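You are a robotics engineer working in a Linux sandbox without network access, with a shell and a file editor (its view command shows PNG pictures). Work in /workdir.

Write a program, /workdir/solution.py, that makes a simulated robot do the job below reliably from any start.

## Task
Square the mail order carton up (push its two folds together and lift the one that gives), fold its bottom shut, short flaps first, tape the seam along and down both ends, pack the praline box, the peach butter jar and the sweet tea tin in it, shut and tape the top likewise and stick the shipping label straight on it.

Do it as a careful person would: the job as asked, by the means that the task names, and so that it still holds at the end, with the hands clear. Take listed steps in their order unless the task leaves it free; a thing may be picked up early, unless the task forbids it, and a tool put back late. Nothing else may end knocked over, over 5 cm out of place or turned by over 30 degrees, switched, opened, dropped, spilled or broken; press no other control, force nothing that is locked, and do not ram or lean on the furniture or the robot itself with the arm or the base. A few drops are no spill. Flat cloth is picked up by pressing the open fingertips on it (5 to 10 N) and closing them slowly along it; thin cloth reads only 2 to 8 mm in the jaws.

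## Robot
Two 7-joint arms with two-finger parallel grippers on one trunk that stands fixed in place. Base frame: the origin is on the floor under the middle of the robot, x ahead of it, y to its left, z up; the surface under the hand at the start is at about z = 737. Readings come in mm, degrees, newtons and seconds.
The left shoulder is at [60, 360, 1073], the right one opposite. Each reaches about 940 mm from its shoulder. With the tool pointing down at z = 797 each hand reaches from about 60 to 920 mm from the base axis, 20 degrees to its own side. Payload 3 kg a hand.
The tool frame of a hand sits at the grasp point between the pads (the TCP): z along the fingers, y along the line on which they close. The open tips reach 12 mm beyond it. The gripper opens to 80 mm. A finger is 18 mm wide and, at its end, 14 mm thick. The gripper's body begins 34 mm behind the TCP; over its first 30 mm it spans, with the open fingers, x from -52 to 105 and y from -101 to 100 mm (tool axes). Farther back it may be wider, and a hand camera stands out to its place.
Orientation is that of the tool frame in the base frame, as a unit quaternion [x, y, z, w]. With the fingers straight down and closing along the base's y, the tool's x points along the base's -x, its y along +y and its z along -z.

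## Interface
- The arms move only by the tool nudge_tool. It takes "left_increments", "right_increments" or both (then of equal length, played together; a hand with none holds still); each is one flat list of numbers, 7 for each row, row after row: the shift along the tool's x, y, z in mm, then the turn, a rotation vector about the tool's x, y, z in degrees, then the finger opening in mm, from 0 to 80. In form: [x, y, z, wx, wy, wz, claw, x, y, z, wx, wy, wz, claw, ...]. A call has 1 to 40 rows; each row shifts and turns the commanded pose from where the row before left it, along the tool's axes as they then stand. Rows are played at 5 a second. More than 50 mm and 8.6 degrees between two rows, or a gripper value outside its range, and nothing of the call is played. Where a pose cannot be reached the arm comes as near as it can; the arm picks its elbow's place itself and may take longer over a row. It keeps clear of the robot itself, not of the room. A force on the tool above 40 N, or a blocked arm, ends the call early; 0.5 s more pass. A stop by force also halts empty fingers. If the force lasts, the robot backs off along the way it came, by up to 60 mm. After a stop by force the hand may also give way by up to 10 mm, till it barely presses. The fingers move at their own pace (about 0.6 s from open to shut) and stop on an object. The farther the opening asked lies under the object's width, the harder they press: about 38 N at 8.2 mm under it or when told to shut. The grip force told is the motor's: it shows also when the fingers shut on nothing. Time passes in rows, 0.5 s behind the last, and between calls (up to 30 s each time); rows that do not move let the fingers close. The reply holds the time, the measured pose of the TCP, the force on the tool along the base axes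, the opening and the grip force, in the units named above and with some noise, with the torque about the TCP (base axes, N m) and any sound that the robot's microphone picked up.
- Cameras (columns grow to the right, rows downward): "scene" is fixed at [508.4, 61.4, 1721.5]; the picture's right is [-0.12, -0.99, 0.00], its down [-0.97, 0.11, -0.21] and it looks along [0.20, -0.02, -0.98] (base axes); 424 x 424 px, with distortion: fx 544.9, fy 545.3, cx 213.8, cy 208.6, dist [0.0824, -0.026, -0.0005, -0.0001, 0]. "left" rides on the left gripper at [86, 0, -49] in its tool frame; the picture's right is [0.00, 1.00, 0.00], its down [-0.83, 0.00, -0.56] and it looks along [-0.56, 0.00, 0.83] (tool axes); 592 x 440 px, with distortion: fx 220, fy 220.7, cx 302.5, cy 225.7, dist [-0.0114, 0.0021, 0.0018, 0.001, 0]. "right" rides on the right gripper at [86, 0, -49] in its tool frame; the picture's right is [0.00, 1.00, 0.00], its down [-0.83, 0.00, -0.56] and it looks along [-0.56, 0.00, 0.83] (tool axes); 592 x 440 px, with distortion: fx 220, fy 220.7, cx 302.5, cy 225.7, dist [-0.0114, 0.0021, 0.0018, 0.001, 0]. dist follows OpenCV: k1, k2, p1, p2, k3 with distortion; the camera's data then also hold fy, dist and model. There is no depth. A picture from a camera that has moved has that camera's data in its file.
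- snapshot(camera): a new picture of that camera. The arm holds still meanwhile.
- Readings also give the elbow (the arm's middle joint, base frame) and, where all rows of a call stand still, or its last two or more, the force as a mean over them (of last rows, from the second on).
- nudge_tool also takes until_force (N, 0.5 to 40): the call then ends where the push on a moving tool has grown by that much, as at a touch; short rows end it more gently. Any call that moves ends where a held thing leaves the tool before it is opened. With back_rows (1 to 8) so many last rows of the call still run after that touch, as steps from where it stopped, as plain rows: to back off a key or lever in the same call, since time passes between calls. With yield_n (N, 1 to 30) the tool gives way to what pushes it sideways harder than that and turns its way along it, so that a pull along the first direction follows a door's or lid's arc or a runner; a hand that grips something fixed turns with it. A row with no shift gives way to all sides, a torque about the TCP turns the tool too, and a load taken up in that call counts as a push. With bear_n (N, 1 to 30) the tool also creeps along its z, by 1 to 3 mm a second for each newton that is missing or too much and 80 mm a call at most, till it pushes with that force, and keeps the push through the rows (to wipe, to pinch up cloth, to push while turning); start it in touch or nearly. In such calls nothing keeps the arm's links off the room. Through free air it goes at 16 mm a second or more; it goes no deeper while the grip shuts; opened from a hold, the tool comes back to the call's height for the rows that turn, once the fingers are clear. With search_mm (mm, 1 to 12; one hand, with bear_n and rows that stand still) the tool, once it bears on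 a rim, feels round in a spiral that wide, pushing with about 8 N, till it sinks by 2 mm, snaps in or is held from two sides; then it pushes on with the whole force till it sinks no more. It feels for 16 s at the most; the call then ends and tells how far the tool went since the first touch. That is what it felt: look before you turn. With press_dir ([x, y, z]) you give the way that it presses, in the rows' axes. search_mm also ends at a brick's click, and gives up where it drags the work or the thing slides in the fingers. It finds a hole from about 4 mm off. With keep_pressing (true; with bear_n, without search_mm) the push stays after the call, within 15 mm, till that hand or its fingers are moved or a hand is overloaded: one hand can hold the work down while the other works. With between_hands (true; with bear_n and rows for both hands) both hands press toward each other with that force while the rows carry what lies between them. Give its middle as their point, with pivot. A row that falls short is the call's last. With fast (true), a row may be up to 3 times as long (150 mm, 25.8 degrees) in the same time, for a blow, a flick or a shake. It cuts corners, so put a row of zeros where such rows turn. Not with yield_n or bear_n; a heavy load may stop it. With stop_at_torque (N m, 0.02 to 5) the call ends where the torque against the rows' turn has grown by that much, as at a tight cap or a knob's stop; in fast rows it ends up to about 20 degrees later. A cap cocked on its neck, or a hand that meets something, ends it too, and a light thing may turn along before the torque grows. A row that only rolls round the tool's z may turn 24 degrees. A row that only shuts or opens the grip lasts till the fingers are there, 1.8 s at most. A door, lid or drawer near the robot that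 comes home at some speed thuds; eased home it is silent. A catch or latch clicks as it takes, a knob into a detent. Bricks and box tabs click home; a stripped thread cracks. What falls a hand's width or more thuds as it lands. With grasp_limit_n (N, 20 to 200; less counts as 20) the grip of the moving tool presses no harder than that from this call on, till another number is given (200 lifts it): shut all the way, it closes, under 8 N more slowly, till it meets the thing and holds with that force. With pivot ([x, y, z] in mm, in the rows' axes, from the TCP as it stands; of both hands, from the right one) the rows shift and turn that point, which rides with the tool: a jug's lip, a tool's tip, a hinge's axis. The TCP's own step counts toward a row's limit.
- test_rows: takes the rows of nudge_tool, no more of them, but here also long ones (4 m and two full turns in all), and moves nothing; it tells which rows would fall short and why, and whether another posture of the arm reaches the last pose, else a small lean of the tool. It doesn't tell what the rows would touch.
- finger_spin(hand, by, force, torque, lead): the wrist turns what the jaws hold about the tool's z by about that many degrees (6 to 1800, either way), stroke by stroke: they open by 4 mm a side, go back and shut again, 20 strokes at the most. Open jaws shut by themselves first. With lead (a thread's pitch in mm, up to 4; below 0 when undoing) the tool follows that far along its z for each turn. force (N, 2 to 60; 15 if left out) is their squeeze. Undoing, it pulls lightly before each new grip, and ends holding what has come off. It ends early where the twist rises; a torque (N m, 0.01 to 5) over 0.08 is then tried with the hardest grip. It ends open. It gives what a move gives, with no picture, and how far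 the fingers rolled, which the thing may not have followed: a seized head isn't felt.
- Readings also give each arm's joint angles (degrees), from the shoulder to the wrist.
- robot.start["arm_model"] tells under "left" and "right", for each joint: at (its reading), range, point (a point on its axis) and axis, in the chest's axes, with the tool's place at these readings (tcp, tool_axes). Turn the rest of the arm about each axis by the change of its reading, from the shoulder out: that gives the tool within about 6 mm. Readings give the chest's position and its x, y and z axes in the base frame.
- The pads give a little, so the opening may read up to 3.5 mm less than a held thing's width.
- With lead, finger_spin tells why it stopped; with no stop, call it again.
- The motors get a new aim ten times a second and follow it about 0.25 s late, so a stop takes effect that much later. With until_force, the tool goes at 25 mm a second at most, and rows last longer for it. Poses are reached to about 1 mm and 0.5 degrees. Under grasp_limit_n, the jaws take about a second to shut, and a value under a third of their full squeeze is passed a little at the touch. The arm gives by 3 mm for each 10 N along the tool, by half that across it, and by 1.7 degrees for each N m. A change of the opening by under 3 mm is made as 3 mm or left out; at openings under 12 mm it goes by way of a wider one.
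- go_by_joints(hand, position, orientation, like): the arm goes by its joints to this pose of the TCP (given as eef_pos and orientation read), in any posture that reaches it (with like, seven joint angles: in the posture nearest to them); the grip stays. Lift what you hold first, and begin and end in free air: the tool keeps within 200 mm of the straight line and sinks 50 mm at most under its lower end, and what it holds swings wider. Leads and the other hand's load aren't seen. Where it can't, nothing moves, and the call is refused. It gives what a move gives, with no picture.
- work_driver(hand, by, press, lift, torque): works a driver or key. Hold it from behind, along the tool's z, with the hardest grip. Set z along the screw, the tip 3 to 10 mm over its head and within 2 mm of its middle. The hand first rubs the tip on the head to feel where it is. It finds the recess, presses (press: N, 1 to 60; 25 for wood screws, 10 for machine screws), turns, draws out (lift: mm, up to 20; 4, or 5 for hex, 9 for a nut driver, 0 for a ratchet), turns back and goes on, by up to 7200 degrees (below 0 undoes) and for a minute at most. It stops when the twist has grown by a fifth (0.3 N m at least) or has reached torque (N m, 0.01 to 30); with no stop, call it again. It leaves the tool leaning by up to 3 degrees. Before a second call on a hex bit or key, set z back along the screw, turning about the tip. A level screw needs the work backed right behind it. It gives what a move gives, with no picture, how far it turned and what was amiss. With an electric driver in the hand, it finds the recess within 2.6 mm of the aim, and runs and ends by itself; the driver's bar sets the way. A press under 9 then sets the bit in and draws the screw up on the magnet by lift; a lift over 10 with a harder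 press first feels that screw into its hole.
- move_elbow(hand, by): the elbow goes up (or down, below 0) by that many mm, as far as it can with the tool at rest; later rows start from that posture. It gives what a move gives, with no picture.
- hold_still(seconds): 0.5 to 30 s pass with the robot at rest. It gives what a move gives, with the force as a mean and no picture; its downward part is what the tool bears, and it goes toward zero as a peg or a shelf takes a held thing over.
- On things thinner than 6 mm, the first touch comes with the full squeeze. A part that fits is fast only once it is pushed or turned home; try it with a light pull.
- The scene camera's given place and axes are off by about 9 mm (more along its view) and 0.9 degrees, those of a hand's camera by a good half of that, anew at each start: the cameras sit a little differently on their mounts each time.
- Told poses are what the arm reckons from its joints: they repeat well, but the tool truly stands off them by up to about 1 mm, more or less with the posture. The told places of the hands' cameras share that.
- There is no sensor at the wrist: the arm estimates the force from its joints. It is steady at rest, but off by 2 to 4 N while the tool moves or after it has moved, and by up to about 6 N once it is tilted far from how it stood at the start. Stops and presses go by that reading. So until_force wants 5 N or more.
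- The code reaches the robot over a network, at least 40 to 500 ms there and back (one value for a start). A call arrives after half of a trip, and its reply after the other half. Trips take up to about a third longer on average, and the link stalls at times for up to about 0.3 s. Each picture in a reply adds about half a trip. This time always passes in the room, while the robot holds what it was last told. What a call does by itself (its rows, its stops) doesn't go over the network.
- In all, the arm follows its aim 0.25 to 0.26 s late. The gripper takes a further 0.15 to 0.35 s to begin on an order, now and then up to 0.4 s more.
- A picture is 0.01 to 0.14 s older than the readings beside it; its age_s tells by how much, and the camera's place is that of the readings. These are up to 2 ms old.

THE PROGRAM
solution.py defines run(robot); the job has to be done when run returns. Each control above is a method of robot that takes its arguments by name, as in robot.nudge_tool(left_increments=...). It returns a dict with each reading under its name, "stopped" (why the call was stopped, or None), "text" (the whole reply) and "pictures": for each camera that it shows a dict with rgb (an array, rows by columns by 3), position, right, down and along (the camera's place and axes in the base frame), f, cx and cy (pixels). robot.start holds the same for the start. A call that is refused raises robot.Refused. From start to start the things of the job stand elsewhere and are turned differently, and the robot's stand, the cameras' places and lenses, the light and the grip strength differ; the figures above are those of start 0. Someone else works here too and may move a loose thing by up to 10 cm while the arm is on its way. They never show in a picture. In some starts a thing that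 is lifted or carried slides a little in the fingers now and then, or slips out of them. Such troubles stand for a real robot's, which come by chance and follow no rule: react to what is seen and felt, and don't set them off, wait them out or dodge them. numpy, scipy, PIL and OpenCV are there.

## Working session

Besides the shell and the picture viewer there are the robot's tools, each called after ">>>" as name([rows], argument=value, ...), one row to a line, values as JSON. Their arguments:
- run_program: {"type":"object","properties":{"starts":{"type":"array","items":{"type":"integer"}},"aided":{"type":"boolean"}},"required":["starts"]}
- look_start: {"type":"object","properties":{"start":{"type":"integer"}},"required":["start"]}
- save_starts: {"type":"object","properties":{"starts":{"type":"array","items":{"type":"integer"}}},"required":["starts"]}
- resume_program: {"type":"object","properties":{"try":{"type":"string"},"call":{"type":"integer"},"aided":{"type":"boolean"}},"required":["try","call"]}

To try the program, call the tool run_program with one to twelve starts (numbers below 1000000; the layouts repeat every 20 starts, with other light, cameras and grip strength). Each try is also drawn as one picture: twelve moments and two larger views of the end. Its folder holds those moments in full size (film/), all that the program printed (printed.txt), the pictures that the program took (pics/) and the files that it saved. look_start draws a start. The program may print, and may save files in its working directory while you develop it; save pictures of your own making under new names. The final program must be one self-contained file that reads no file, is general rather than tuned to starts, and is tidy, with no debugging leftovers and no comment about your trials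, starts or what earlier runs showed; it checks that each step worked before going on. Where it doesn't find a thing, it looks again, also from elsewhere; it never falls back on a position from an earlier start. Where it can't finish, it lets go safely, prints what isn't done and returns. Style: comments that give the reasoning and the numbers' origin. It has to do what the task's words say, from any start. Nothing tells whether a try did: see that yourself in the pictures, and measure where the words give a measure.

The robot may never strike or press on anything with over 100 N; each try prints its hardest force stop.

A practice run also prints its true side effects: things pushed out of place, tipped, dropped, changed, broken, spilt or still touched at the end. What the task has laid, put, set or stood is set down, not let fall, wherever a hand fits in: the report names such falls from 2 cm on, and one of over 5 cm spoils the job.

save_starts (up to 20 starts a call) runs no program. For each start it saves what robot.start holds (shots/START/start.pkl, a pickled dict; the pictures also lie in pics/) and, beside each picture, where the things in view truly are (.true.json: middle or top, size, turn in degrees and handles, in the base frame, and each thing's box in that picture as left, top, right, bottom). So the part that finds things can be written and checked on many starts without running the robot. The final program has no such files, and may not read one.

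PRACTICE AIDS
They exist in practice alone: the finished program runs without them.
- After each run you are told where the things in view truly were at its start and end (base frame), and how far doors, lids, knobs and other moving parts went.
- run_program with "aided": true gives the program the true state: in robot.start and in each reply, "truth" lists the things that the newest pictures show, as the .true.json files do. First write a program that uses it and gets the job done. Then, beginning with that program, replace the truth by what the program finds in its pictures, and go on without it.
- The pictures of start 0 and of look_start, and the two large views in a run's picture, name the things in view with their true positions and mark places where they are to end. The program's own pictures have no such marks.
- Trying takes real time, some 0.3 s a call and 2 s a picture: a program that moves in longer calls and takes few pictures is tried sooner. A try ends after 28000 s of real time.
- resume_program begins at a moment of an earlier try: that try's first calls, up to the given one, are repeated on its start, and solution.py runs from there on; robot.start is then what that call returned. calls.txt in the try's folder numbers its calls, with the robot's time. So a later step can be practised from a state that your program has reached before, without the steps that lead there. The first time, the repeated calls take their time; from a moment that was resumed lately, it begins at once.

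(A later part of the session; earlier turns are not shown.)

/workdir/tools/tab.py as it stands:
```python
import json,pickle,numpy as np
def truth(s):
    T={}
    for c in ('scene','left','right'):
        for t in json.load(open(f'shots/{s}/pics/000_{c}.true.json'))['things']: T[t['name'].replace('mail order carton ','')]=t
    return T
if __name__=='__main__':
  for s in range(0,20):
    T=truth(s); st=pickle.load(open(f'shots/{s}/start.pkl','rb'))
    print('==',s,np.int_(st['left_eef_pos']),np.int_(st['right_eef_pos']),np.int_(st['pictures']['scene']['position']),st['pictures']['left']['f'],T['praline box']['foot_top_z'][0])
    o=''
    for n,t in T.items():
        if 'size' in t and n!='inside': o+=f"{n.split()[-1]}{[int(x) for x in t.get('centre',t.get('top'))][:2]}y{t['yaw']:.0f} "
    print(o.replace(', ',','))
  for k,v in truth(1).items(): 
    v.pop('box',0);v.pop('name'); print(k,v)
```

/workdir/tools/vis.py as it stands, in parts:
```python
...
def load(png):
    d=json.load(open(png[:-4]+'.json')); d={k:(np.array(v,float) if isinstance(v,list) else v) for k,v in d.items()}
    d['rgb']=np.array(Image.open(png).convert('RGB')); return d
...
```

```bash
cd /workdir && cat src/base0.py src/x1.py exp/e28.py && ls exp runs | tr '\n' ' '
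```

```text
import numpy as np, cv2, pickle
from scipy.spatial.transform import Rotation as Rot
UP=np.array([0,0,1.]); HANDS=('left','right')
def unit(v):
    v=np.asarray(v,float); return v/np.linalg.norm(v)
def frame(z,x=None,y=None):
    z=unit(z)
    if x is not None:
        x=np.asarray(x,float); x=unit(x-z*(x@z)); y=np.cross(z,x)
    else:
        y=np.asarray(y,float); y=unit(y-z*(y@z)); x=np.cross(y,z)
    return np.column_stack([x,y,z])
def rot(axis,deg): return Rot.from_rotvec(unit(axis)*np.radians(deg)).as_matrix()
def cos(a): return np.cos(np.radians(a))
def sin(a): return np.sin(np.radians(a))
LOG=open('log.txt','w')
def log(*a):
    print(*[np.round(x,1).tolist() if isinstance(x,(np.ndarray,float)) else x for x in a],file=LOG,flush=True)
class Bot:
    def __init__(s,robot):
        s.r=robot; s.last=robot.start; s.n=0
        s.g={h:(0 if robot.start[h+'_grip_force']>5 else min(80,max(0,robot.start[h+'_grip_width']))) for h in HANDS}
        s.cmd={h:s.pose(h) for h in HANDS}; s.hist=[]
    def pose(s,h): return np.array(s.last[h+'_eef_pos'],float),Rot.from_quat(s.last[h+'_orientation']).as_matrix()
    def F(s,h): return np.array(s.last[h+'_contact_force'])
    def T(s): return {t['name'].replace('mail order carton ','').replace('mail order ',''):t for t in s.last.get('truth',[])}
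    def state(s):
        T=s.T(); g=lambda k:('%.0f'%T[k]['now'] if k in T else '?')
        o='wall %s/%s'%(g('left wall'),g('back wall'))
        for e in('bottom','top'): o+=' %s[%s]'%(e[0],' '.join(g(f'{w} {e} flap') for w in('left','right','front','back')))
        for k in ('carton',)+getattr(s,'watch',()):
            if k in T: o+=' %s %s y%.0f t%.0f'%(k[-3:],np.int_(T[k]['centre']).tolist(),T[k]['yaw'],T[k]['tilt'])
        return o
    def note(s,tag,hs=HANDS):
        o=f"#{s.n} {tag} t{s.last['time_s']} "
        for h in hs:
            o+=f"{h[0]}: e{np.round(s.pose(h)[0]-s.cmd[h][0],1).tolist()} F{np.int_(np.round(s.F(h))).tolist()} w{s.last[h+'_grip_width']} "
        extra={k:(v[11:50] if k=='stopped' else v) for k,v in s.last.items() if not(k.startswith('stopped in') or k.startswith(('left_','right_','chest')) or 'joints allow' in k or k in('stops so far','text','time_s','truth','pictures','arm_model')) and v}
        log((o+s.state()).replace(', ',','),str(extra)[:150] if extra else '')
        s.hist.append((tag,{k:v for k,v in s.last.items() if k!='pictures'})); pickle.dump(s.hist,open('hist.pkl','wb'))
    def move(s,left=None,right=None,step=40,turn=8,tag='',**k):
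        W={h:w for h,w in(('left',left),('right',right)) if w is not None}
        W={h:([w] if isinstance(w,tuple) else w) for h,w in W.items()}
        rows={h:[] for h in W}; cur={h:s.cmd[h] for h in W}
        for i in range(max(map(len,W.values()))):
            seg={}; n=1
            for h in W:
                w=W[h][min(i,len(W[h])-1)]; p,R=cur[h]
                q=p if w[0] is None else np.asarray(w[0],float); Q=R if w[1] is None else w[1]
                if len(w)>2: s.g[h]=w[2]
                rv=Rot.from_matrix(R.T@Q).as_rotvec(); seg[h]=(R,q-p,rv); cur[h]=(q,Q)
                n=max(n,int(np.ceil(max(np.linalg.norm(q-p)/step,np.degrees(np.linalg.norm(rv))/turn))))
            for h,(R,d,rv) in seg.items():
                for j in range(n):
                    rows[h].append([*(R.T@d/n),*np.degrees(rv/n),s.g[h]]); R=R@Rot.from_rotvec(rv/n).as_matrix()
        N=len(next(iter(rows.values())))
        for i in range(0,N,40):
            s.last=s.r.nudge_tool(**{h+'_increments':[float(x) for a in rows[h][i:i+40] for x in a] for h in W},**k); s.n+=1
            if s.last['stopped'] or any('out of reach' in x for x in s.last): break
        s.cmd.update(cur); s.note(tag)
        if any('out of reach' in x for x in s.last): raise RuntimeError('reach '+tag)
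        if s.last['stopped'] and 'until_force' not in k: raise RuntimeError(s.last['stopped'])
        for h in W:
            if s.last['stopped'] or k or np.linalg.norm(s.pose(h)[0]-cur[h][0])>30: s.cmd[h]=s.pose(h)
        return s.last['stopped']
    def sync(s):
        for h in HANDS: s.cmd[h]=s.pose(h)
    def elbow(s,h,by): s.last=s.r.move_elbow(hand=h,by=by); s.n+=1; s.cmd[h]=s.pose(h); log('elbow',s.last[h+'_joint angles'],s.last[h+'_elbow'])
    def grip(s,h,w,**k): return s.move(**{h:[(None,None,w)]*3},tag='grip',**k)
    def wait(s,t): s.last=s.r.hold_still(seconds=t); s.n+=1; s.note('wait')
    def snap(s,*cs):
        for c in cs: r=s.r.snapshot(camera=c); s.n+=1
        return r
    def joints(s,h,p,R,like=None):
        k={} if like is None else dict(like=[float(x) for x in like])
        s.last=s.r.go_by_joints(hand=h,position=[float(x) for x in p],orientation=Rot.from_matrix(R).as_quat().tolist(),**k); s.n+=1
        s.cmd[h]=(np.asarray(p,float),R); s.note('joints')
    def look(s,h,cam,at,up=(0,0,1)):
        a=unit(np.subtract(at,cam)); d=np.asarray(up,float); d=unit(d-a*(a@d)); r=np.cross(d,a)
        C=np.column_stack([r,d,a]); Ct=np.array([[0,1,0],[-.8267,0,-.5627],[-.5627,0,.8267]]).T
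        R=Rot.from_matrix(C@Ct.T).as_matrix(); p=np.asarray(cam)-R@[86,0,-49]
        s.move(**{h:(p,R)},tag='look'); return s.snap(h)
class Box:
    def __init__(s,b,z):
        I=b.T().get('inside') or dict(top=[670,-68],yaw=-1); s.c=np.array([*I['top'][:2],z]); s.ex=np.array([cos(I['yaw']),sin(I['yaw']),0]); s.ex*=np.sign(s.ex[0]); s.ey=np.cross(UP,s.ex)
    def __call__(s,x,y,z): return s.c+x*s.ex+y*s.ey+z*UP
def both(f,*L): return dict(left=[f(1,*a) for a in L],right=[f(-1,*a) for a in L])
def on_flap(hinge,out,a,R,side,w,L=14):
    d=UP*cos(a)-out*sin(a); n=side*(out*cos(a)+UP*sin(a)); sg=-side*np.sign(R[:,0]@out)
    edge=hinge+70*d+1.75*n
    q=edge+L*R[:,2] if n@R[:,2]>0 else edge-L*d
    q=q+n*max(0,-n@(q-sg*17.5*R[:,0]-edge))
    return (q-R@[sg*8.75,0,12],R,w)
def up(w,dz,d=0): return (w[0]+dz*UP+d,)+tuple(w[1:])
def brief(b):
    def note(tag,hs=None):
        b.hist.append((tag,{k:v for k,v in b.last.items() if k!='pictures'})); pickle.dump(b.hist,open('hist.pkl','wb'))
        if tag: log(f"#{b.n} {tag} {np.int_(np.round(b.F('left'))).tolist()} {np.int_(np.round(b.F('right'))).tolist()} w{b.last['left_grip_width']}/{b.last['right_grip_width']} {b.state().split('] ',1)[1]}".replace(', ',','),b.last.get('heard') or '','STOP' if b.last['stopped'] else '')
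    if 'MOCK' not in globals(): b.note=note
def run(robot):
    b=Bot(robot); brief(b); B=Box(b,743.); ex,ey=B.ex,B.ey
    def FL(s,x,y,z,t):
        R=rot(ex,s*13*abs(cos(t)))@rot(ey,t)@frame(-s*ey,x=-UP)
        return (B(x,s*(74.4+y),z)-12*R[:,2],R,50)
    b.move(**both(lambda s:(B(-55,s*130,240),frame(-s*ey-UP,x=-UP),50),()))
    b.move(**both(FL,(-55,25,190,0),(-55,12,152,0)))
    b.move(**both(FL,(-55,-5,152,0)),step=3,tag='squeeze')
    b.move(**both(FL,(-55,-5,190,0),*[(-55+t,-5,190+min(t,45),t) for t in range(15,91,15)],(35,-5,170,90)),step=20,tag='roll')
    b.move(**both(FL,(35,-5,159,90)),step=3,tag='set')
    b.move(**both(FL,(35,6,159,90),(-33,6,159,90)),step=10); b.snap('scene')
    b.move(**both(FL,(-33,-5,159,90)),step=3,tag='squeeze')
    b.move(**both(FL,(-33,-5,190,90),*[(-33-(t-90)/9,-5,200,t) for t in range(105,181,15)],(-43,-5,102,180)),step=20,tag='roll')
    b.move(**both(FL,(-43,-5,90,180)),step=3,tag='set')
    b.move(**both(FL,(-43,10,90,180)),step=5,tag='let')
    b.move(**both(lambda s,y,z,l,x:(B(-40,s*y,z),frame(-UP-l*s*ey,x=x*[1,s,1]),30),(130,150,3,UP),(150,260,.7,-ex),(110,260,.27,ey)))
    B=Box(b,743.); ex,ey=B.ex,B.ey; H=103
    SP=lambda s,a,dz=0:up(on_flap(B(0,s*71.7,H),s*ey,a,frame(-UP*cos(15)-s*ey*sin(15),x=s*ey),-1,30),dz)
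    b.move(**both(SP,(10,40),(10,)),step=20)
    b.move(**both(SP,*[(a,) for a in np.linspace(10,-115,20)]),tag='spread')
    b.wait(3); b.move(**both(SP,(-90,),(-70,),(-50,)),step=10,tag='off')
    RS=frame(-UP*cos(30)-ey*sin(30),x=ey); S=lambda dz:(B(0,74,H+2+dz)-RS@[8.7,0,12],RS,80)
    RS=frame(-UP*cos(20)-ey*sin(20),x=ey)
    RW=frame(-UP*cos(20)+ex*sin(20),x=ex)
    SS=lambda s,a,dz=0:up(on_flap(B(s*102,-45,H-3.5),s*ex,a,RW,-1,0),dz)
    b.move(left=[S(30),S(5)],right=[(B(0,-130,H+110),None,0),(B(0,-100,H+110),RW)]); b.move(left=S(-7),step=3,tag='hold')
    for s,e in((1,-68),(-1,-110)):
        b.move(right=[SS(s,12,40),SS(s,12)],step=20)
        b.move(right=[SS(s,a) for a in np.linspace(12,e,15)],tag=f's{e}')
        b.wait(3); b.move(right=[SS(s,a) for a in np.linspace(e,.4*e,4)]+[SS(s,.4*e,70),(B(0,-100,H+110),RW)],tag='off')
    b.move(left=[S(130),(B(-50,250,300),None)],right=(B(-80,-80,300),None)); b.snap('right')
    b.move(right=(B(-50,-250,300),frame(-UP,x=-ey),70))
    for name,h in(('praline box','left'),('peach butter jar','right'),('sweet tea tin','left')):
        b.watch=(name,); t=b.T()[name]; B=Box(b,743.); ex,ey=B.ex,B.ey; s=1 if h=='left' else -1
        p=np.array([*t['centre'][:2],t['foot_top_z'][1]]); hh=t['size'][2]
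        X=max([np.array([cos(t['yaw']+k),sin(t['yaw']+k),0]) for k in range(0,360,180 if 'pral' in name else 90)],key=lambda X:s*X[1])
        if 'pral' in name:
            R=frame(-UP*cos(22)+X*sin(22),x=X); g=p-30*X-3*UP; RP=frame(-UP,x=ey); q=B(-42,-22,7+77.5*sin(22)+37*cos(22))
        else:
            R=frame(-UP,x=X); g=p-4*UP; RP=frame(-UP*cos(13)+ex*sin(13),x=s*ey); q=B(26,-s*33,7+(hh-4)*cos(13)+26*sin(13))
        b.move(**{h:[(g+130*UP,R,70),(g+60*UP,R,70)]}); b.snap(h); b.move(**{h:(g,R,70)},step=12)
        b.grip(h,0,grasp_limit_n=20)
        b.move(**{h:[(g+40*UP,R),(g+190*UP,R),(q+170*UP,RP)]},step=25,tag='over'); b.snap(h)
        b.move(**{h:(q+30*UP,RP)},step=15,tag='in')
        b.move(**{h:(q+1*UP,RP)},step=4,tag='down'); b.snap(h)
        b.grip(h,62); b.move(**{h:(q+40*UP,RP)},step=8,tag='left'); b.move(**{h:(q+150*UP,RP)}); b.snap(h)
        b.move(**{h:(B(-50,s*250,300),frame(-UP,x=s*ey))})
exp: e1.py e10.py e11.py e12.py e13.py e14.py e15.py e16.py e17.py e18.py e19.py e2.py e20.py e21.py e22.py e23.py e24.py e25.py e26.py e27.py e28.py e3.py e4.py e5.py e6.py e7.py e8.py e9.py  runs: 002_start0 003_start1 004_start1 005_start1 006_start1 007_start1 008_start1 009_start1 010_start1 011_start3 012_start1 013_start1 014_start1 015_start1 016_start1 017_start1 018_start1 019_start1 020_start1 021_start1 022_start1 023_start1 024_start1 025_start1 026_start1 027_start1 028_start1 029_start1 030_start1 031_start1 032_start1 033_start1 
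```

>>> resume_program(try="031_start1", call=185, aided=true)

```text
start 1: the program crashed; ended at 429 s after 23 calls; force stops 0; side effects: mo carton back is still touched; mo carton back top is still touched; picture: runs/034_start1/film.png
truly, at the start (base frame, mm): mail order carton middle [709.0, -55.0, 744.0], turned -94.0 degrees; praline box middle [729.0, 164.0, 763.0], turned -61.0 degrees; mail order carton inside top [665.0, -52.0, 816.0], turned -94.0 degrees; peach butter jar middle [605.0, -369.0, 776.0], turned -84.0 degrees; sweet tea tin middle [617.0, 191.0, 776.0], turned -99.0 degrees; shipping label middle [832.0, 143.0, 818.0], turned -94.0 degrees; mail order carton back bottom flap middle [615.0, -189.0, 753.0], turned to 0.0 degrees (shut 90.0, open 0.0); mail order carton front bottom flap middle [623.0, -50.0, 744.0], turned to 0.0 degrees (shut 90.0, open 0.0); mail order carton back wall middle [701.0, -195.0, 753.0], turned to 178.0 degrees (shut 90.0, open 0.0); label feeder middle [863.0, 141.0, 780.0], turned -94.0 degrees; mail order carton left bottom flap middle [629.0, -20.0, 751.0], turned to 0.0 degrees (shut 90.0, open 0.0); mail order carton left wall middle [711.0, -25.0, 751.0], turned to 2.0 degrees (shut 90.0, open 0.0); mail order carton left top flap middle [794.0, -30.0, 751.0], turned to 0.0 degrees (shut 90.0, open 0.0); mail order carton back top flap middle [787.0, -200.0, 753.0], turned to 0.0 degrees (shut 90.0, open 0.0)
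truly, at the end (base frame, mm): mail order carton middle [586.0, -132.0, 796.0], turned -176.0 degrees; praline box middle [729.0, 164.0, 763.0], turned -61.0 degrees; mail order carton inside top [582.0, -61.0, 751.0], turned -176.0 degrees; peach butter jar middle [605.0, -369.0, 776.0], turned -84.0 degrees; sweet tea tin middle [603.0, 195.0, 776.0], turned -100.0 degrees; shipping label middle [832.0, 143.0, 818.0], turned -94.0 degrees; mail order carton back top flap middle [573.0, 44.0, 862.0], turned to -63.5 degrees (shut 90.0, open 0.0); mail order carton back wall middle [576.0, 11.0, 795.0], turned to 90.2 degrees (shut 90.0, open 0.0); mail order carton right top flap middle [478.0, -67.0, 876.0], turned to 0.2 degrees (shut 90.0, open 0.0); mail order carton back bottom flap middle [579.0, -24.0, 745.0], turned to 90.2 degrees (shut 90.0, open 0.0); mail order carton front top flap middle [586.0, -163.0, 863.0], turned to -62.9 degrees (shut 90.0, open 0.0); mail order carton left top flap middle [698.0, -52.0, 876.0], turned to -28.4 degrees (shut 90.0, open 0.0); mail order carton left wall middle [682.0, -54.0, 797.0], turned to 89.8 degrees (shut 90.0, open 0.0); mail order carton right wall middle [479.0, -67.0, 794.0], turned to 89.8 degrees (shut 90.0, open 0.0); mail order carton left bottom flap middle [648.0, -56.0, 750.0], turned to 89.8 degrees (shut 90.0, open 0.0); mail order carton right bottom flap middle [516.0, -65.0, 748.0], turned to 89.8 degrees (shut 90.0, open 0.0)
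truly, parts that move: mail order carton back bottom flap turns from 90 (shut) to 0 (open) degrees: 0 at the start, 0 to 90.3 on the way, 90.2 at the end; mail order carton front bottom flap turns from 90 (shut) to 0 (open) degrees: 0 at the start, 0 to 90.3 on the way, 90.2 at the end; mail order carton back wall turns from 90 (shut) to 0 (open) degrees: 178 at the start, 90.2 to 178 on the way, 90.2 at the end; mail order carton left bottom flap turns from 90 (shut) to 0 (open) degrees: 0 at the start, 0 to 90 on the way, 89.8 at the end; mail order carton left wall turns from 90 (shut) to 0 (open) degrees: 2 at the start, 2 to 89.8 on the way, 89.8 at the end; mail order carton left top flap turns from 90 (shut) to 0 (open) degrees: 0 at the start, -53.7 to 0 on the way, -28.4 at the end; mail order carton back top flap turns from 90 (shut) to 0 (open) degrees: 0 at the start, -111.6 to 0.6 on the way, -63.5 at the end; mail order carton right bottom flap turns from 90 (shut) to 0 (open) degrees: 90 at the start, 89.8 to 90 on the way, 89.8 at the end
Traceback (most recent call last):
  File "solution.py", line 127, in run
    b.move(right=[SS(s,12,40),SS(s,12)],step=20)
    ~~~~~~^^^^^^^^^^^^^^^^^^^^^^^^^^^^^^^^^^^^^^
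  File "solution.py", line 61, in move
    if any('out of reach' in x for x in s.last): raise RuntimeError('reach '+tag)
                                                 ^^^^^^^^^^^^^^^^^^^^^^^^^^^^^^^^
RuntimeError: reach
```

```bash
cd /workdir && cat runs/034_start1/log.txt; tail -25 runs/034_start1/calls.txt | cut -c1-90; python -c "
import pickle
h=pickle.load(open('runs/034_start1/hist.pkl','rb'))
print(h[-1][1]['right_joint angles'],h[-1][1]['right_eef_pos'],h[-1][1]['left_eef_pos'],[ (k,v) for k,v in h[-1][1].items() if 'reach' in k])"
```

```text
#3 squeeze [-5,13,1] [0,-16,-2] w50.2/49.9 t[-0 ? ? 0] ton [670,-140,864] y-1 t90  
#4 roll [-4,8,1] [0,-12,0] w49.9/49.6 t[-0 ? ? 0] ton [673,-140,856] y-10 t90  
#5 set [-6,8,4] [1,-11,3] w49.9/49.9 t[-0 ? ? 0] ton [674,-140,846] y76 t90  
#8 squeeze [-7,8,3] [-1,-12,-2] w49.6/49.6 t[-0 ? 1 0] ton [674,-140,846] y89 t90  
#9 roll [-4,10,2] [0,-13,0] w50.2/50.2 t[-0 ? 1 0] ton [575,-138,801] y179 t90  
#10 set [-5,11,7] [1,-12,4] w49.9/50.2 t[-0 ? 1 0] ton [573,-138,795] y179 t90  
#11 let [-3,1,0] [0,-1,-2] w49.9/49.6 t[-0 ? 1 0] ton [573,-138,795] y179 t90  
#14 spread [-3,2,5] [1,-4,6] w30.1/29.8 t[-0 ? -111 -111] ton [573,-139,795] y179 t90  
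#15 wait [-3,2,5] [1,-4,6] w30.1/29.8 t[-0 ? -111 -112] ton [573,-139,795] y179 t90  
#16 off [-1,0,0] [-1,-2,0] w30.1/29.8 t[-0 ? -63 -64] ton [573,-139,795] y179 t90  
#18 hold [-6,3,13] [-1,-3,-1] w80.0/0.0 t[-0 ? -63 -64] ton [572,-136,795] y179 t90  
#20 s-68 [2,-4,12] [-1,0,6] w79.4/0.0 t[-54 ? -63 -64] ton [592,-131,795] y-174 t90  
#21 wait [2,-4,11] [0,0,5] w79.4/0.0 t[-54 ? -63 -64] ton [592,-131,795] y-174 t90  
#22 off [-3,1,12] [0,-1,-2] w80.0/0.0 t[-28 ? -63 -64] ton [586,-132,796] y-176 t90  
184 361.8 s nudge_tool
185 365.9 s nudge_tool
186 368.6 s nudge_tool
187 370.7 s nudge_tool
188 372.6 s nudge_tool
189 376.9 s nudge_tool
190 378.4 s nudge_tool
191 381.0 s nudge_tool
192 381.2 s snapshot
193 382.8 s nudge_tool
194 387.3 s nudge_tool
195 388.9 s nudge_tool
196 390.2 s nudge_tool
197 396.3 s nudge_tool
198 398.4 s nudge_tool
199 403.1 s nudge_tool
200 406.8 s hold_still
201 408.9 s nudge_tool
202 412.4 s nudge_tool
203 413.9 s nudge_tool
204 416.0 s nudge_tool
205 419.7 s nudge_tool
206 423.4 s hold_still
207 426.9 s nudge_tool
208 428.6 s nudge_tool
[-2.4, -0.9, 29.6, 145.1, -26.9, 19.8, -127.9] [511.2, -123.0, 951.1] [576.0, 2.4, 858.9] [('right hand out of reach, approached as far as the arm can', 'row 5 (row 5: the arm would meet the other arm; short by 19.0 mm and 0.0 degrees)')]
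```

View /workdir/runs/034_start1/film.png

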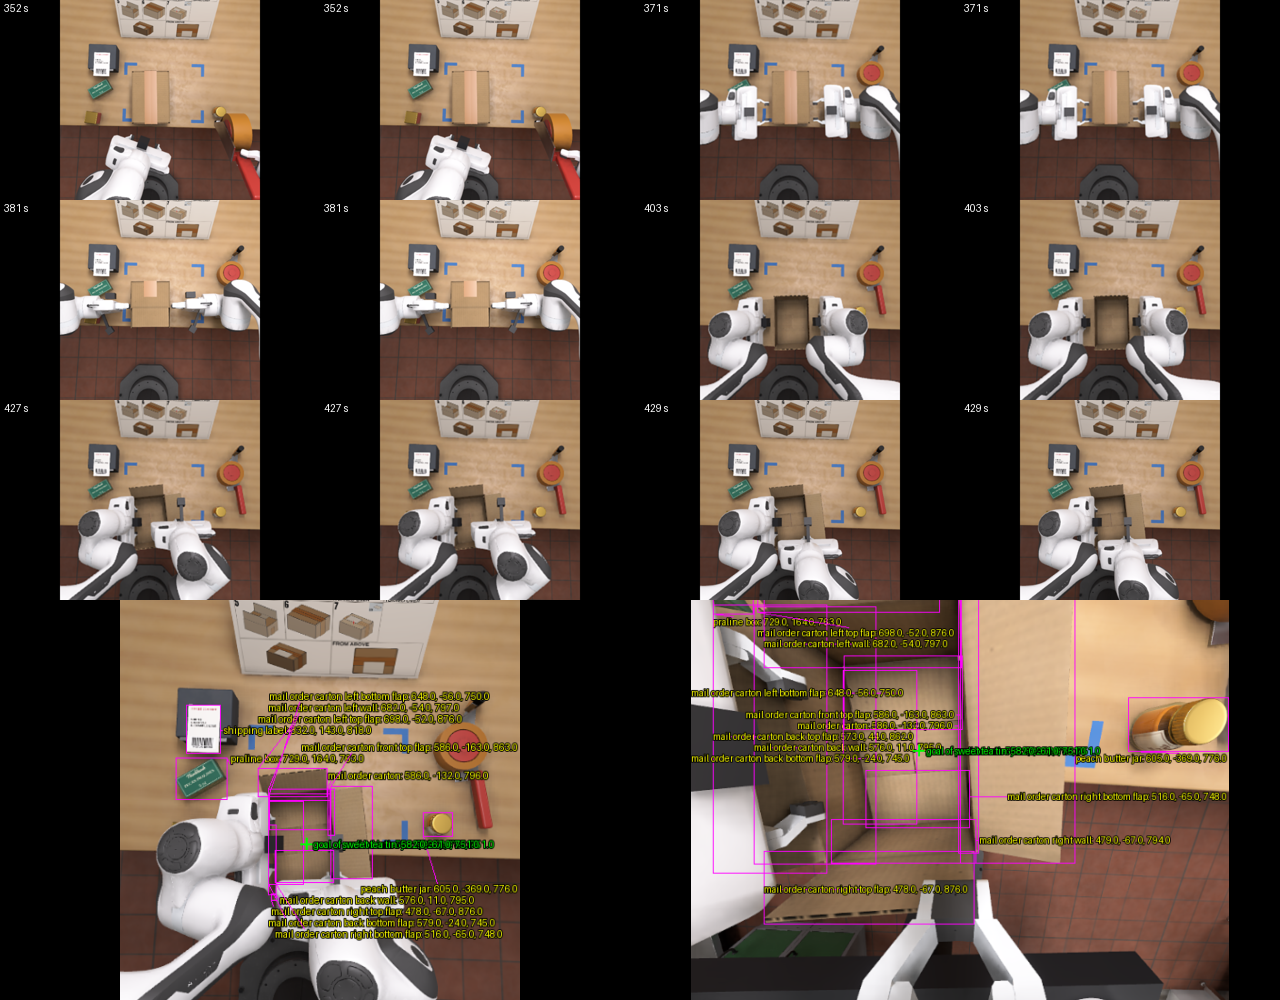

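```bash
cd /workdir && python tools/tab.py | cut -c1-200; cat tools/mock.py; cat tools/ikx.py
```

```text
== 0 [ 522  242 1023] [ 630 -199 1040] [ 508   61 1721] 220.0 737.0
box[664,274]y-36 jar[596,-358]y-73 tin[669,162]y84 label[783,249]y-105 gun[757,-391]y30 feeder[813,241]y-105 
== 1 [ 615  207 1072] [ 477 -192 1073] [ 590  -97 1716] 220.0 743.0
carton[709,-55]y-94 box[729,164]y-61 jar[605,-369]y-84 tin[617,191]y-99 label[832,143]y-94 feeder[863,141]y-94 
== 2 [ 565  311 1059] [ 540 -168 1079] [ 549  166 1807] 220.0 740.0
carton[701,49]y-100 box[691,300]y-85 jar[626,-241]y-58 tin[908,158]y-66 label[835,303]y-77 feeder[865,310]y-77 
== 3 [ 519  261 1035] [ 658 -227 1032] [ 592  204 1694] 220.0 730.0
carton[730,55]y-87 box[730,305]y59 jar[663,-269]y-77 tin[623,329]y-46 label[829,266]y-87 gun[805,-328]y13 feeder[860,267]y-87 
== 4 [571 358 983] [ 508 -191 1091] [ 384   61 1709] 220.0 737.0
carton[676,11]y-72 box[616,284]y143 jar[633,-285]y-60 tin[613,180]y-162 label[749,266]y-74 feeder[779,274]y-74 
== 5 [ 584  322 1031] [ 539 -146  990] [ 494  159 1696] 220.0 735.0
carton[658,35]y-88 box[711,241]y-26 jar[675,-259]y-88 tin[605,257]y162 label[815,241]y-84 gun[730,-347]y14 feeder[846,245]y-84 
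== 6 [ 485  218 1017] [ 454 -243  983] [ 459   61 1706] 220.0 733.0
carton[690,-88]y-108 box[727,209]y-144 jar[555,-423]y-94 tin[622,118]y-64 label[834,131]y-92 
== 7 [ 464  430 1029] [ 548  -98 1014] [ 489  263 1705] 220.0 735.0
carton[677,137]y-83 box[666,416]y90 jar[632,-191]y-73 tin[574,354]y162 label[762,354]y-83 gun[777,-240]y17 feeder[793,358]y-83 
== 8 [ 533  247 1007] [ 617 -179 1093] [ 529  118 1701] 220.0 743.0
carton[706,-15]y-92 box[689,283]y-7 jar[621,-304]y-63 tin[682,153]y124 label[830,188]y-88 feeder[861,189]y-88 gun[714,-440]y-1 
== 9 [568 243 988] [ 513 -293  990] [ 537 -344 1678] 220.0 731.0
carton[658,-44]y-80 box[661,230]y129 jar[564,-373]y-75 tin[656,125]y102 label[800,130]y-52 feeder[825,149]y-52 gun[775,-469]y-8 
== 10 [674 176 993] [ 595 -248 1065] [ 460  -42 1744] 220.0 739.0
carton[674,-92]y-72 box[744,168]y96 jar[615,-374]y-83 tin[658,138]y-104 label[845,151]y-103 feeder[875,144]y-103 gun[699,-491]y6 
== 11 [ 465  265 1030] [ 506 -210 1053] [ 450  294 2050] 220.0 739.0
carton[681,27]y-93 box[756,266]y66 jar[665,-250]y-52 tin[643,231]y11 label[870,201]y-121 gun[760,-376]y7 
== 12 [ 522  255 1079] [ 576 -236 1084] [ 472  192 1674] 220.0 739.0
carton[716,-35]y-86 box[690,268]y178 jar[651,-360]y-76 tin[652,171]y-172 label[812,176]y-86 gun[794,-417]y14 
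== 13 [ 532  291 1056] [ 665 -136 1056] [ 536  193 1699] 220.0 741.0
carton[726,58]y-94 box[707,234]y137 jar[619,-255]y-84 tin[666,349]y-101 label[849,255]y-94 gun[753,-331]y6 
== 14 [621 294 983] [ 579 -216 1039] [ 608   25 1715] 220.0 732.0
carton[703,-62]y-75 box[714,126]y-33 jar[614,-316]y-82 tin[607,182]y131 label[858,198]y-122 feeder[884,181]y-122 gun[703,-464]y0 
== 15 [522 356 992] [ 530 -112 1029] [ 642 -232 1704] 220.0 745.0
carton[741,34]y-94 box[756,223]y118 jar[736,-243]y-81 tin[747,339]y-155 label[847,235]y-89 feeder[878,235]y-89 
== 16 [ 587  137 1052] [ 624 -315 1062] [ 583   28 1714] 220.0 739.0
carton[703,-126]y-77 box[720,155]y-20 jar[678,-417]y-68 tin[720,43]y-114 label[912,72]y-64 gun[734,-556]y-5 
== 17 [ 488  179 1016] [ 589 -335 1089] [ 304 -658 1373] 220.0 736.0
carton[698,-83]y-91 box[693,197]y-124 jar[627,-370]y-78 tin[593,98]y-79 label[837,99]y-94 gun[718,-502]y-5 
== 18 [ 510  170 1019] [ 479 -286 1031] [ 424 -112 1689] 220.0 733.0
carton[724,-71]y-82 box[696,199]y112 jar[605,-316]y-113 tin[866,63]y40 label[833,190]y-104 gun[710,-413]y-6 feeder[863,183]y-104 
== 19 [ 631  244 1056] [ 604 -246 1020] [ 578 -205 1691] 220.0 734.0
carton[694,-4]y-70 box[634,291]y-114 jar[717,-314]y-81 tin[651,165]y82 label[827,168]y-93 feeder[858,166]y-93 gun[801,-440]y-1 
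mail order carton {'centre': [709.0, -55.0, 744.0], 'size': [200.0, 101.0, 4.0], 'yaw': -94.0, 'tilt': 0, 'foot_top_z': [743.0, 746.0]}
praline box {'centre': [729.0, 164.0, 763.0], 'size': [95.0, 50.0, 40.0], 'yaw': -61.0, 'tilt': 0, 'foot_top_z': [743.0, 783.0]}
inside {'top': [665.0, -52.0, 816.0], 'size': [188.0, 128.0], 'yaw': -94.0}
peach butter jar {'centre': [605.0, -369.0, 776.0], 'size': [52.0, 52.0, 66.0], 'yaw': -84.0, 'tilt': 0, 'foot_top_z': [743.0, 809.0]}
sweet tea tin {'centre': [617.0, 191.0, 776.0], 'size': [51.0, 51.0, 67.0], 'yaw': -99.0, 'tilt': 0, 'foot_top_z': [743.0, 810.0]}
shipping label {'centre': [832.0, 143.0, 818.0], 'size': [68.0, 104.0, 0.0], 'yaw': -94.0, 'tilt': 0, 'foot_top_z': [817.0, 818.0]}
back bottom flap {'centre': [615.0, -189.0, 753.0], 'handles': [[585.0, -220.0, 753.0]], 'moves': 'turns', 'axis': [-0.06, -1.0, 0.0], 'pivot': [650.0, -192.0, 753.0], 'now': 0.0, 'shut_open': [90.0, 
front bottom flap {'centre': [623.0, -50.0, 744.0], 'handles': [[598.0, -16.0, 744.0]], 'moves': 'turns', 'axis': [0.06, 1.0, 0.0], 'pivot': [659.0, -52.0, 744.0], 'now': 0.0, 'shut_open': [90.0, 0.0]
back wall {'centre': [701.0, -195.0, 753.0], 'moves': 'turns', 'axis': [-1.0, 0.06, 0.0], 'pivot': [694.0, -295.0, 751.0], 'now': 178.0, 'shut_open': [90.0, 0.0]}
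label feeder {'centre': [863.0, 141.0, 780.0], 'size': [120.0, 118.0, 75.0], 'yaw': -94.0, 'tilt': 0, 'foot_top_z': [743.0, 818.0]}
left bottom flap {'centre': [629.0, -20.0, 751.0], 'handles': [[600.0, -41.0, 751.0]], 'moves': 'turns', 'axis': [-0.06, -1.0, 0.03], 'pivot': [665.0, -22.0, 751.0], 'now': 0.0, 'shut_open': [90.0, 0.
left wall {'centre': [711.0, -25.0, 751.0], 'moves': 'turns', 'axis': [-1.0, 0.06, 0.0], 'pivot': [707.0, -95.0, 751.0], 'now': 2.0, 'shut_open': [90.0, 0.0]}
left top flap {'centre': [794.0, -30.0, 751.0], 'handles': [[821.0, -32.0, 751.0]], 'moves': 'turns', 'axis': [0.06, 1.0, -0.03], 'pivot': [758.0, -28.0, 751.0], 'now': 0.0, 'shut_open': [90.0, 0.0]}
back top flap {'centre': [787.0, -200.0, 753.0], 'handles': [[814.0, -202.0, 753.0]], 'moves': 'turns', 'axis': [0.06, 1.0, 0.0], 'pivot': [751.0, -198.0, 753.0], 'now': 0.0, 'shut_open': [90.0, 0.0]}
"""kinematic stand-in: checks reach only"""
import sys,pickle,json,os,numpy as np
from scipy.spatial.transform import Rotation as Rot
sys.path.insert(0,'/workdir/tools')
def rodr(a,t):
    K=np.array([[0,-a[2],a[1]],[a[2],0,-a[0]],[-a[1],a[0],0]]); return np.eye(3)+np.sin(t)*K+(1-np.cos(t))*K@K
class Arm:
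    def __init__(s,m):
        s.at=np.radians(m['at']); s.ax=np.array(m['axis']); s.ax/=np.linalg.norm(s.ax,axis=1)[:,None]; s.pt=np.array(m['point'])+[0,0,1073.]
        s.lo,s.hi=np.radians(m['range']).T; s.tcp=np.array(m['tcp'])+[0,0,1073.]; s.R=Rot.from_matrix(np.array(m['tool_axes']).T).as_matrix()
    def fk(s,q):
        R=np.eye(3); t=np.zeros(3); A=[];P=[]
        for i in range(7):
            A.append(R@s.ax[i]); P.append(R@s.pt[i]+t); Q=rodr(s.ax[i],q[i]-s.at[i]); t=t+R@(s.pt[i]-Q@s.pt[i]); R=R@Q
        return R@s.tcp+t,R@s.R,np.array(A),np.array(P)
    def ik(s,q,p,R,it=25,null=.04):
        q=q.copy()
        for k in range(it):
            x,Q,A,P=s.fk(q); e=np.r_[(p-x)/300,Rot.from_matrix(R@Q.T).as_rotvec()]
            if k>2 and np.linalg.norm(e)<1e-4: break
            J=np.vstack([np.cross(A,x-P).T/300,A.T])
            m=np.minimum(q-s.lo,s.hi-q); w=np.clip(m/.25,.01,1); Jp=(w[:,None]*J.T)@np.linalg.inv((J*w)@J.T+1e-4*np.eye(6))
            dq=Jp@e
            if k<2:
                g=np.exp(-(q-s.lo)/.3)-np.exp(-(s.hi-q)/.3); g[2]-=.15*q[2]; dq+=null*(np.eye(7)-np.linalg.pinv(J)@J)@g*4
            dq*=min(1,.3/abs(dq).max()) if abs(dq).max()>0 else 1
            q=np.clip(q+dq,s.lo,s.hi); q[3]=max(q[3],np.radians(27))
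        x,Q,A,P=s.fk(q); return q,np.linalg.norm(p-x),np.degrees(Rot.from_matrix(R@Q.T).magnitude())
ST=pickle.load(open('/workdir/shots/0/start.pkl','rb')); ARM={h:Arm(ST['arm_model'][h]) for h in('left','right')}
class Mock:
    class Refused(Exception): pass
    def __init__(s,start):
        s.start=start; s.q={h:np.radians(start[h+'_joint angles']) for h in ARM}; s.w={h:start[h+'_grip_width'] for h in ARM}; s.t=0
        s.cmd={h:(np.array(start[h+'_eef_pos']),Rot.from_quat(start[h+'_orientation']).as_matrix()) for h in ARM}
    def reply(s,**k):
        r=dict(stopped=None,time_s=round(s.t,1),text='',truth=s.start.get('truth',[]),pictures=s.start.get('pictures',{}),**k)
        for h in ARM:
            p,R=s.cmd[h]
            r.update({h+'_eef_pos':p.tolist(),h+'_orientation':Rot.from_matrix(R).as_quat().tolist(),h+'_contact_force':[0,0,0],h+'_ft_torque':[0,0,0],h+'_grip_width':s.w[h],h+'_grip_force':0,h+'_joint angles':np.round(np.degrees(s.q[h])).tolist(),h+'_elbow':ARM[h].fk(s.q[h])[3][3].tolist()})
        return r
    def nudge_tool(s,**k):
        ex={}
        for h in ARM:
            rows=np.reshape(k.get(h+'_increments',[]),(-1,7))
            for i,r in enumerate(rows):
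                assert np.linalg.norm(r[:3])<=50 and np.linalg.norm(r[3:6])<=8.6
                p,R=s.cmd[h]; p=p+R@r[:3]; R=R@Rot.from_rotvec(np.radians(r[3:6])).as_matrix(); s.cmd[h]=(p,R); s.w[h]=r[6]
                s.q[h],e,a=ARM[h].ik(s.q[h],p,R)
                if e>2 or a>1: ex[h+' MOCK short']=f'row {i} {e:.0f}mm {a:.0f}deg'
            if len(rows): n=len(rows)
        s.t+=n*.2+.7
        return s.reply(**ex)
    def go_by_joints(s,hand,position,orientation,like=None):
        p=np.array(position); R=Rot.from_quat(orientation).as_matrix()
        s.q[hand],e,a=ARM[hand].ik(np.radians(like) if like else s.q[hand],p,R,200); s.cmd[hand]=(p,R)
        return s.reply(**({'MOCK short':e} if e>2 or a>1 else {}))
    def snapshot(s,camera): return s.reply()
    def hold_still(s,seconds): return s.reply()
    def move_elbow(s,hand,by):
        A=ARM[hand]; q=s.q[hand]; p,R=s.cmd[hand]; z0=A.fk(q)[3][3][2]
        for i in range(200):
            x,Q,Ax,P=A.fk(q); J=np.vstack([np.cross(Ax,x-P).T/300,Ax.T]); n=np.linalg.svd(J)[2][-1]*.03
            if (A.fk(q+n)[3][3][2]-P[3][2])*by<0: n=-n
            q2=A.ik(q+n,p,R,null=0)[0]; z=A.fk(q2)[3][3][2]
            if (z-P[3][2])*np.sign(by)<.05 or abs(z-z0)>abs(by): break
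            q=q2
        s.q[hand]=q; return s.reply()
if __name__=='__main__':
    os.chdir('/workdir')
    if len(sys.argv)>2:
        H=pickle.load(open(f'runs/{sys.argv[1]}/hist.pkl','rb')); calls={int(l.split()[0]):float(l.split()[1]) for l in open(f'runs/{sys.argv[1]}/calls.txt')}
        t=calls[int(sys.argv[2])]; st=[r for g,r in H if r['time_s']<=t+.06][-1]
    else:
        from tab import truth
        n=int(sys.argv[1])%20; st=pickle.load(open(f'shots/{n}/start.pkl','rb')); st['truth']=list(truth(n).values())
    src=open('solution.py').read(); os.chdir('tmp'); G={'MOCK':True}; exec(compile(src,'/workdir/solution.py','exec'),G)
    def note(s,tag,hs=None):
        ex={k:v for k,v in s.last.items() if 'MOCK' in k}
        m=min(np.degrees(np.minimum(s.r.q[h]-ARM[h].lo,ARM[h].hi-s.r.q[h])).min() for h in ARM)
        if ex or m<8 or os.environ.get('V'): print(s.n,tag,*[np.int_(s.last[h+'_joint angles']).tolist() for h in ARM],ex or '')
    G['Bot'].note=note
    m=Mock(st); G['run'](m); print('mock done',round(m.t))
import sys; sys.path.insert(0,'/workdir/tools')
from mock import *
exec(open('/workdir/src/base0.py').read().split('LOG=')[0])
def path(h,q,poses,names=None):
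    q=np.radians(q); A=ARM[h]; p,R=A.fk(q)[:2]
    for k,(P,Q) in enumerate(poses):
        rv=Rot.from_matrix(R.T@Q).as_rotvec(); n=int(max(np.linalg.norm(P-p)/30,np.linalg.norm(rv)/.1))+1; worst=0; mm=999
        for i in range(1,n+1):
            q,e,a=A.ik(q,p+(P-p)*i/n,R@Rot.from_rotvec(rv*i/n).as_matrix()); worst=max(worst,e,a); mm=min(mm,np.degrees(np.minimum(q-A.lo,A.hi-q)).min())
        p,R=P,Q; print('  ',names[k] if names else k,np.int_(np.degrees(q)).tolist(),'margin %.0f'%mm,'FAIL %.0f'%worst if worst>2 else '')
    return np.degrees(q)
Q0=[11,5,4,112,0,63,16]
ex,ey=np.eye(3)[:2]
```

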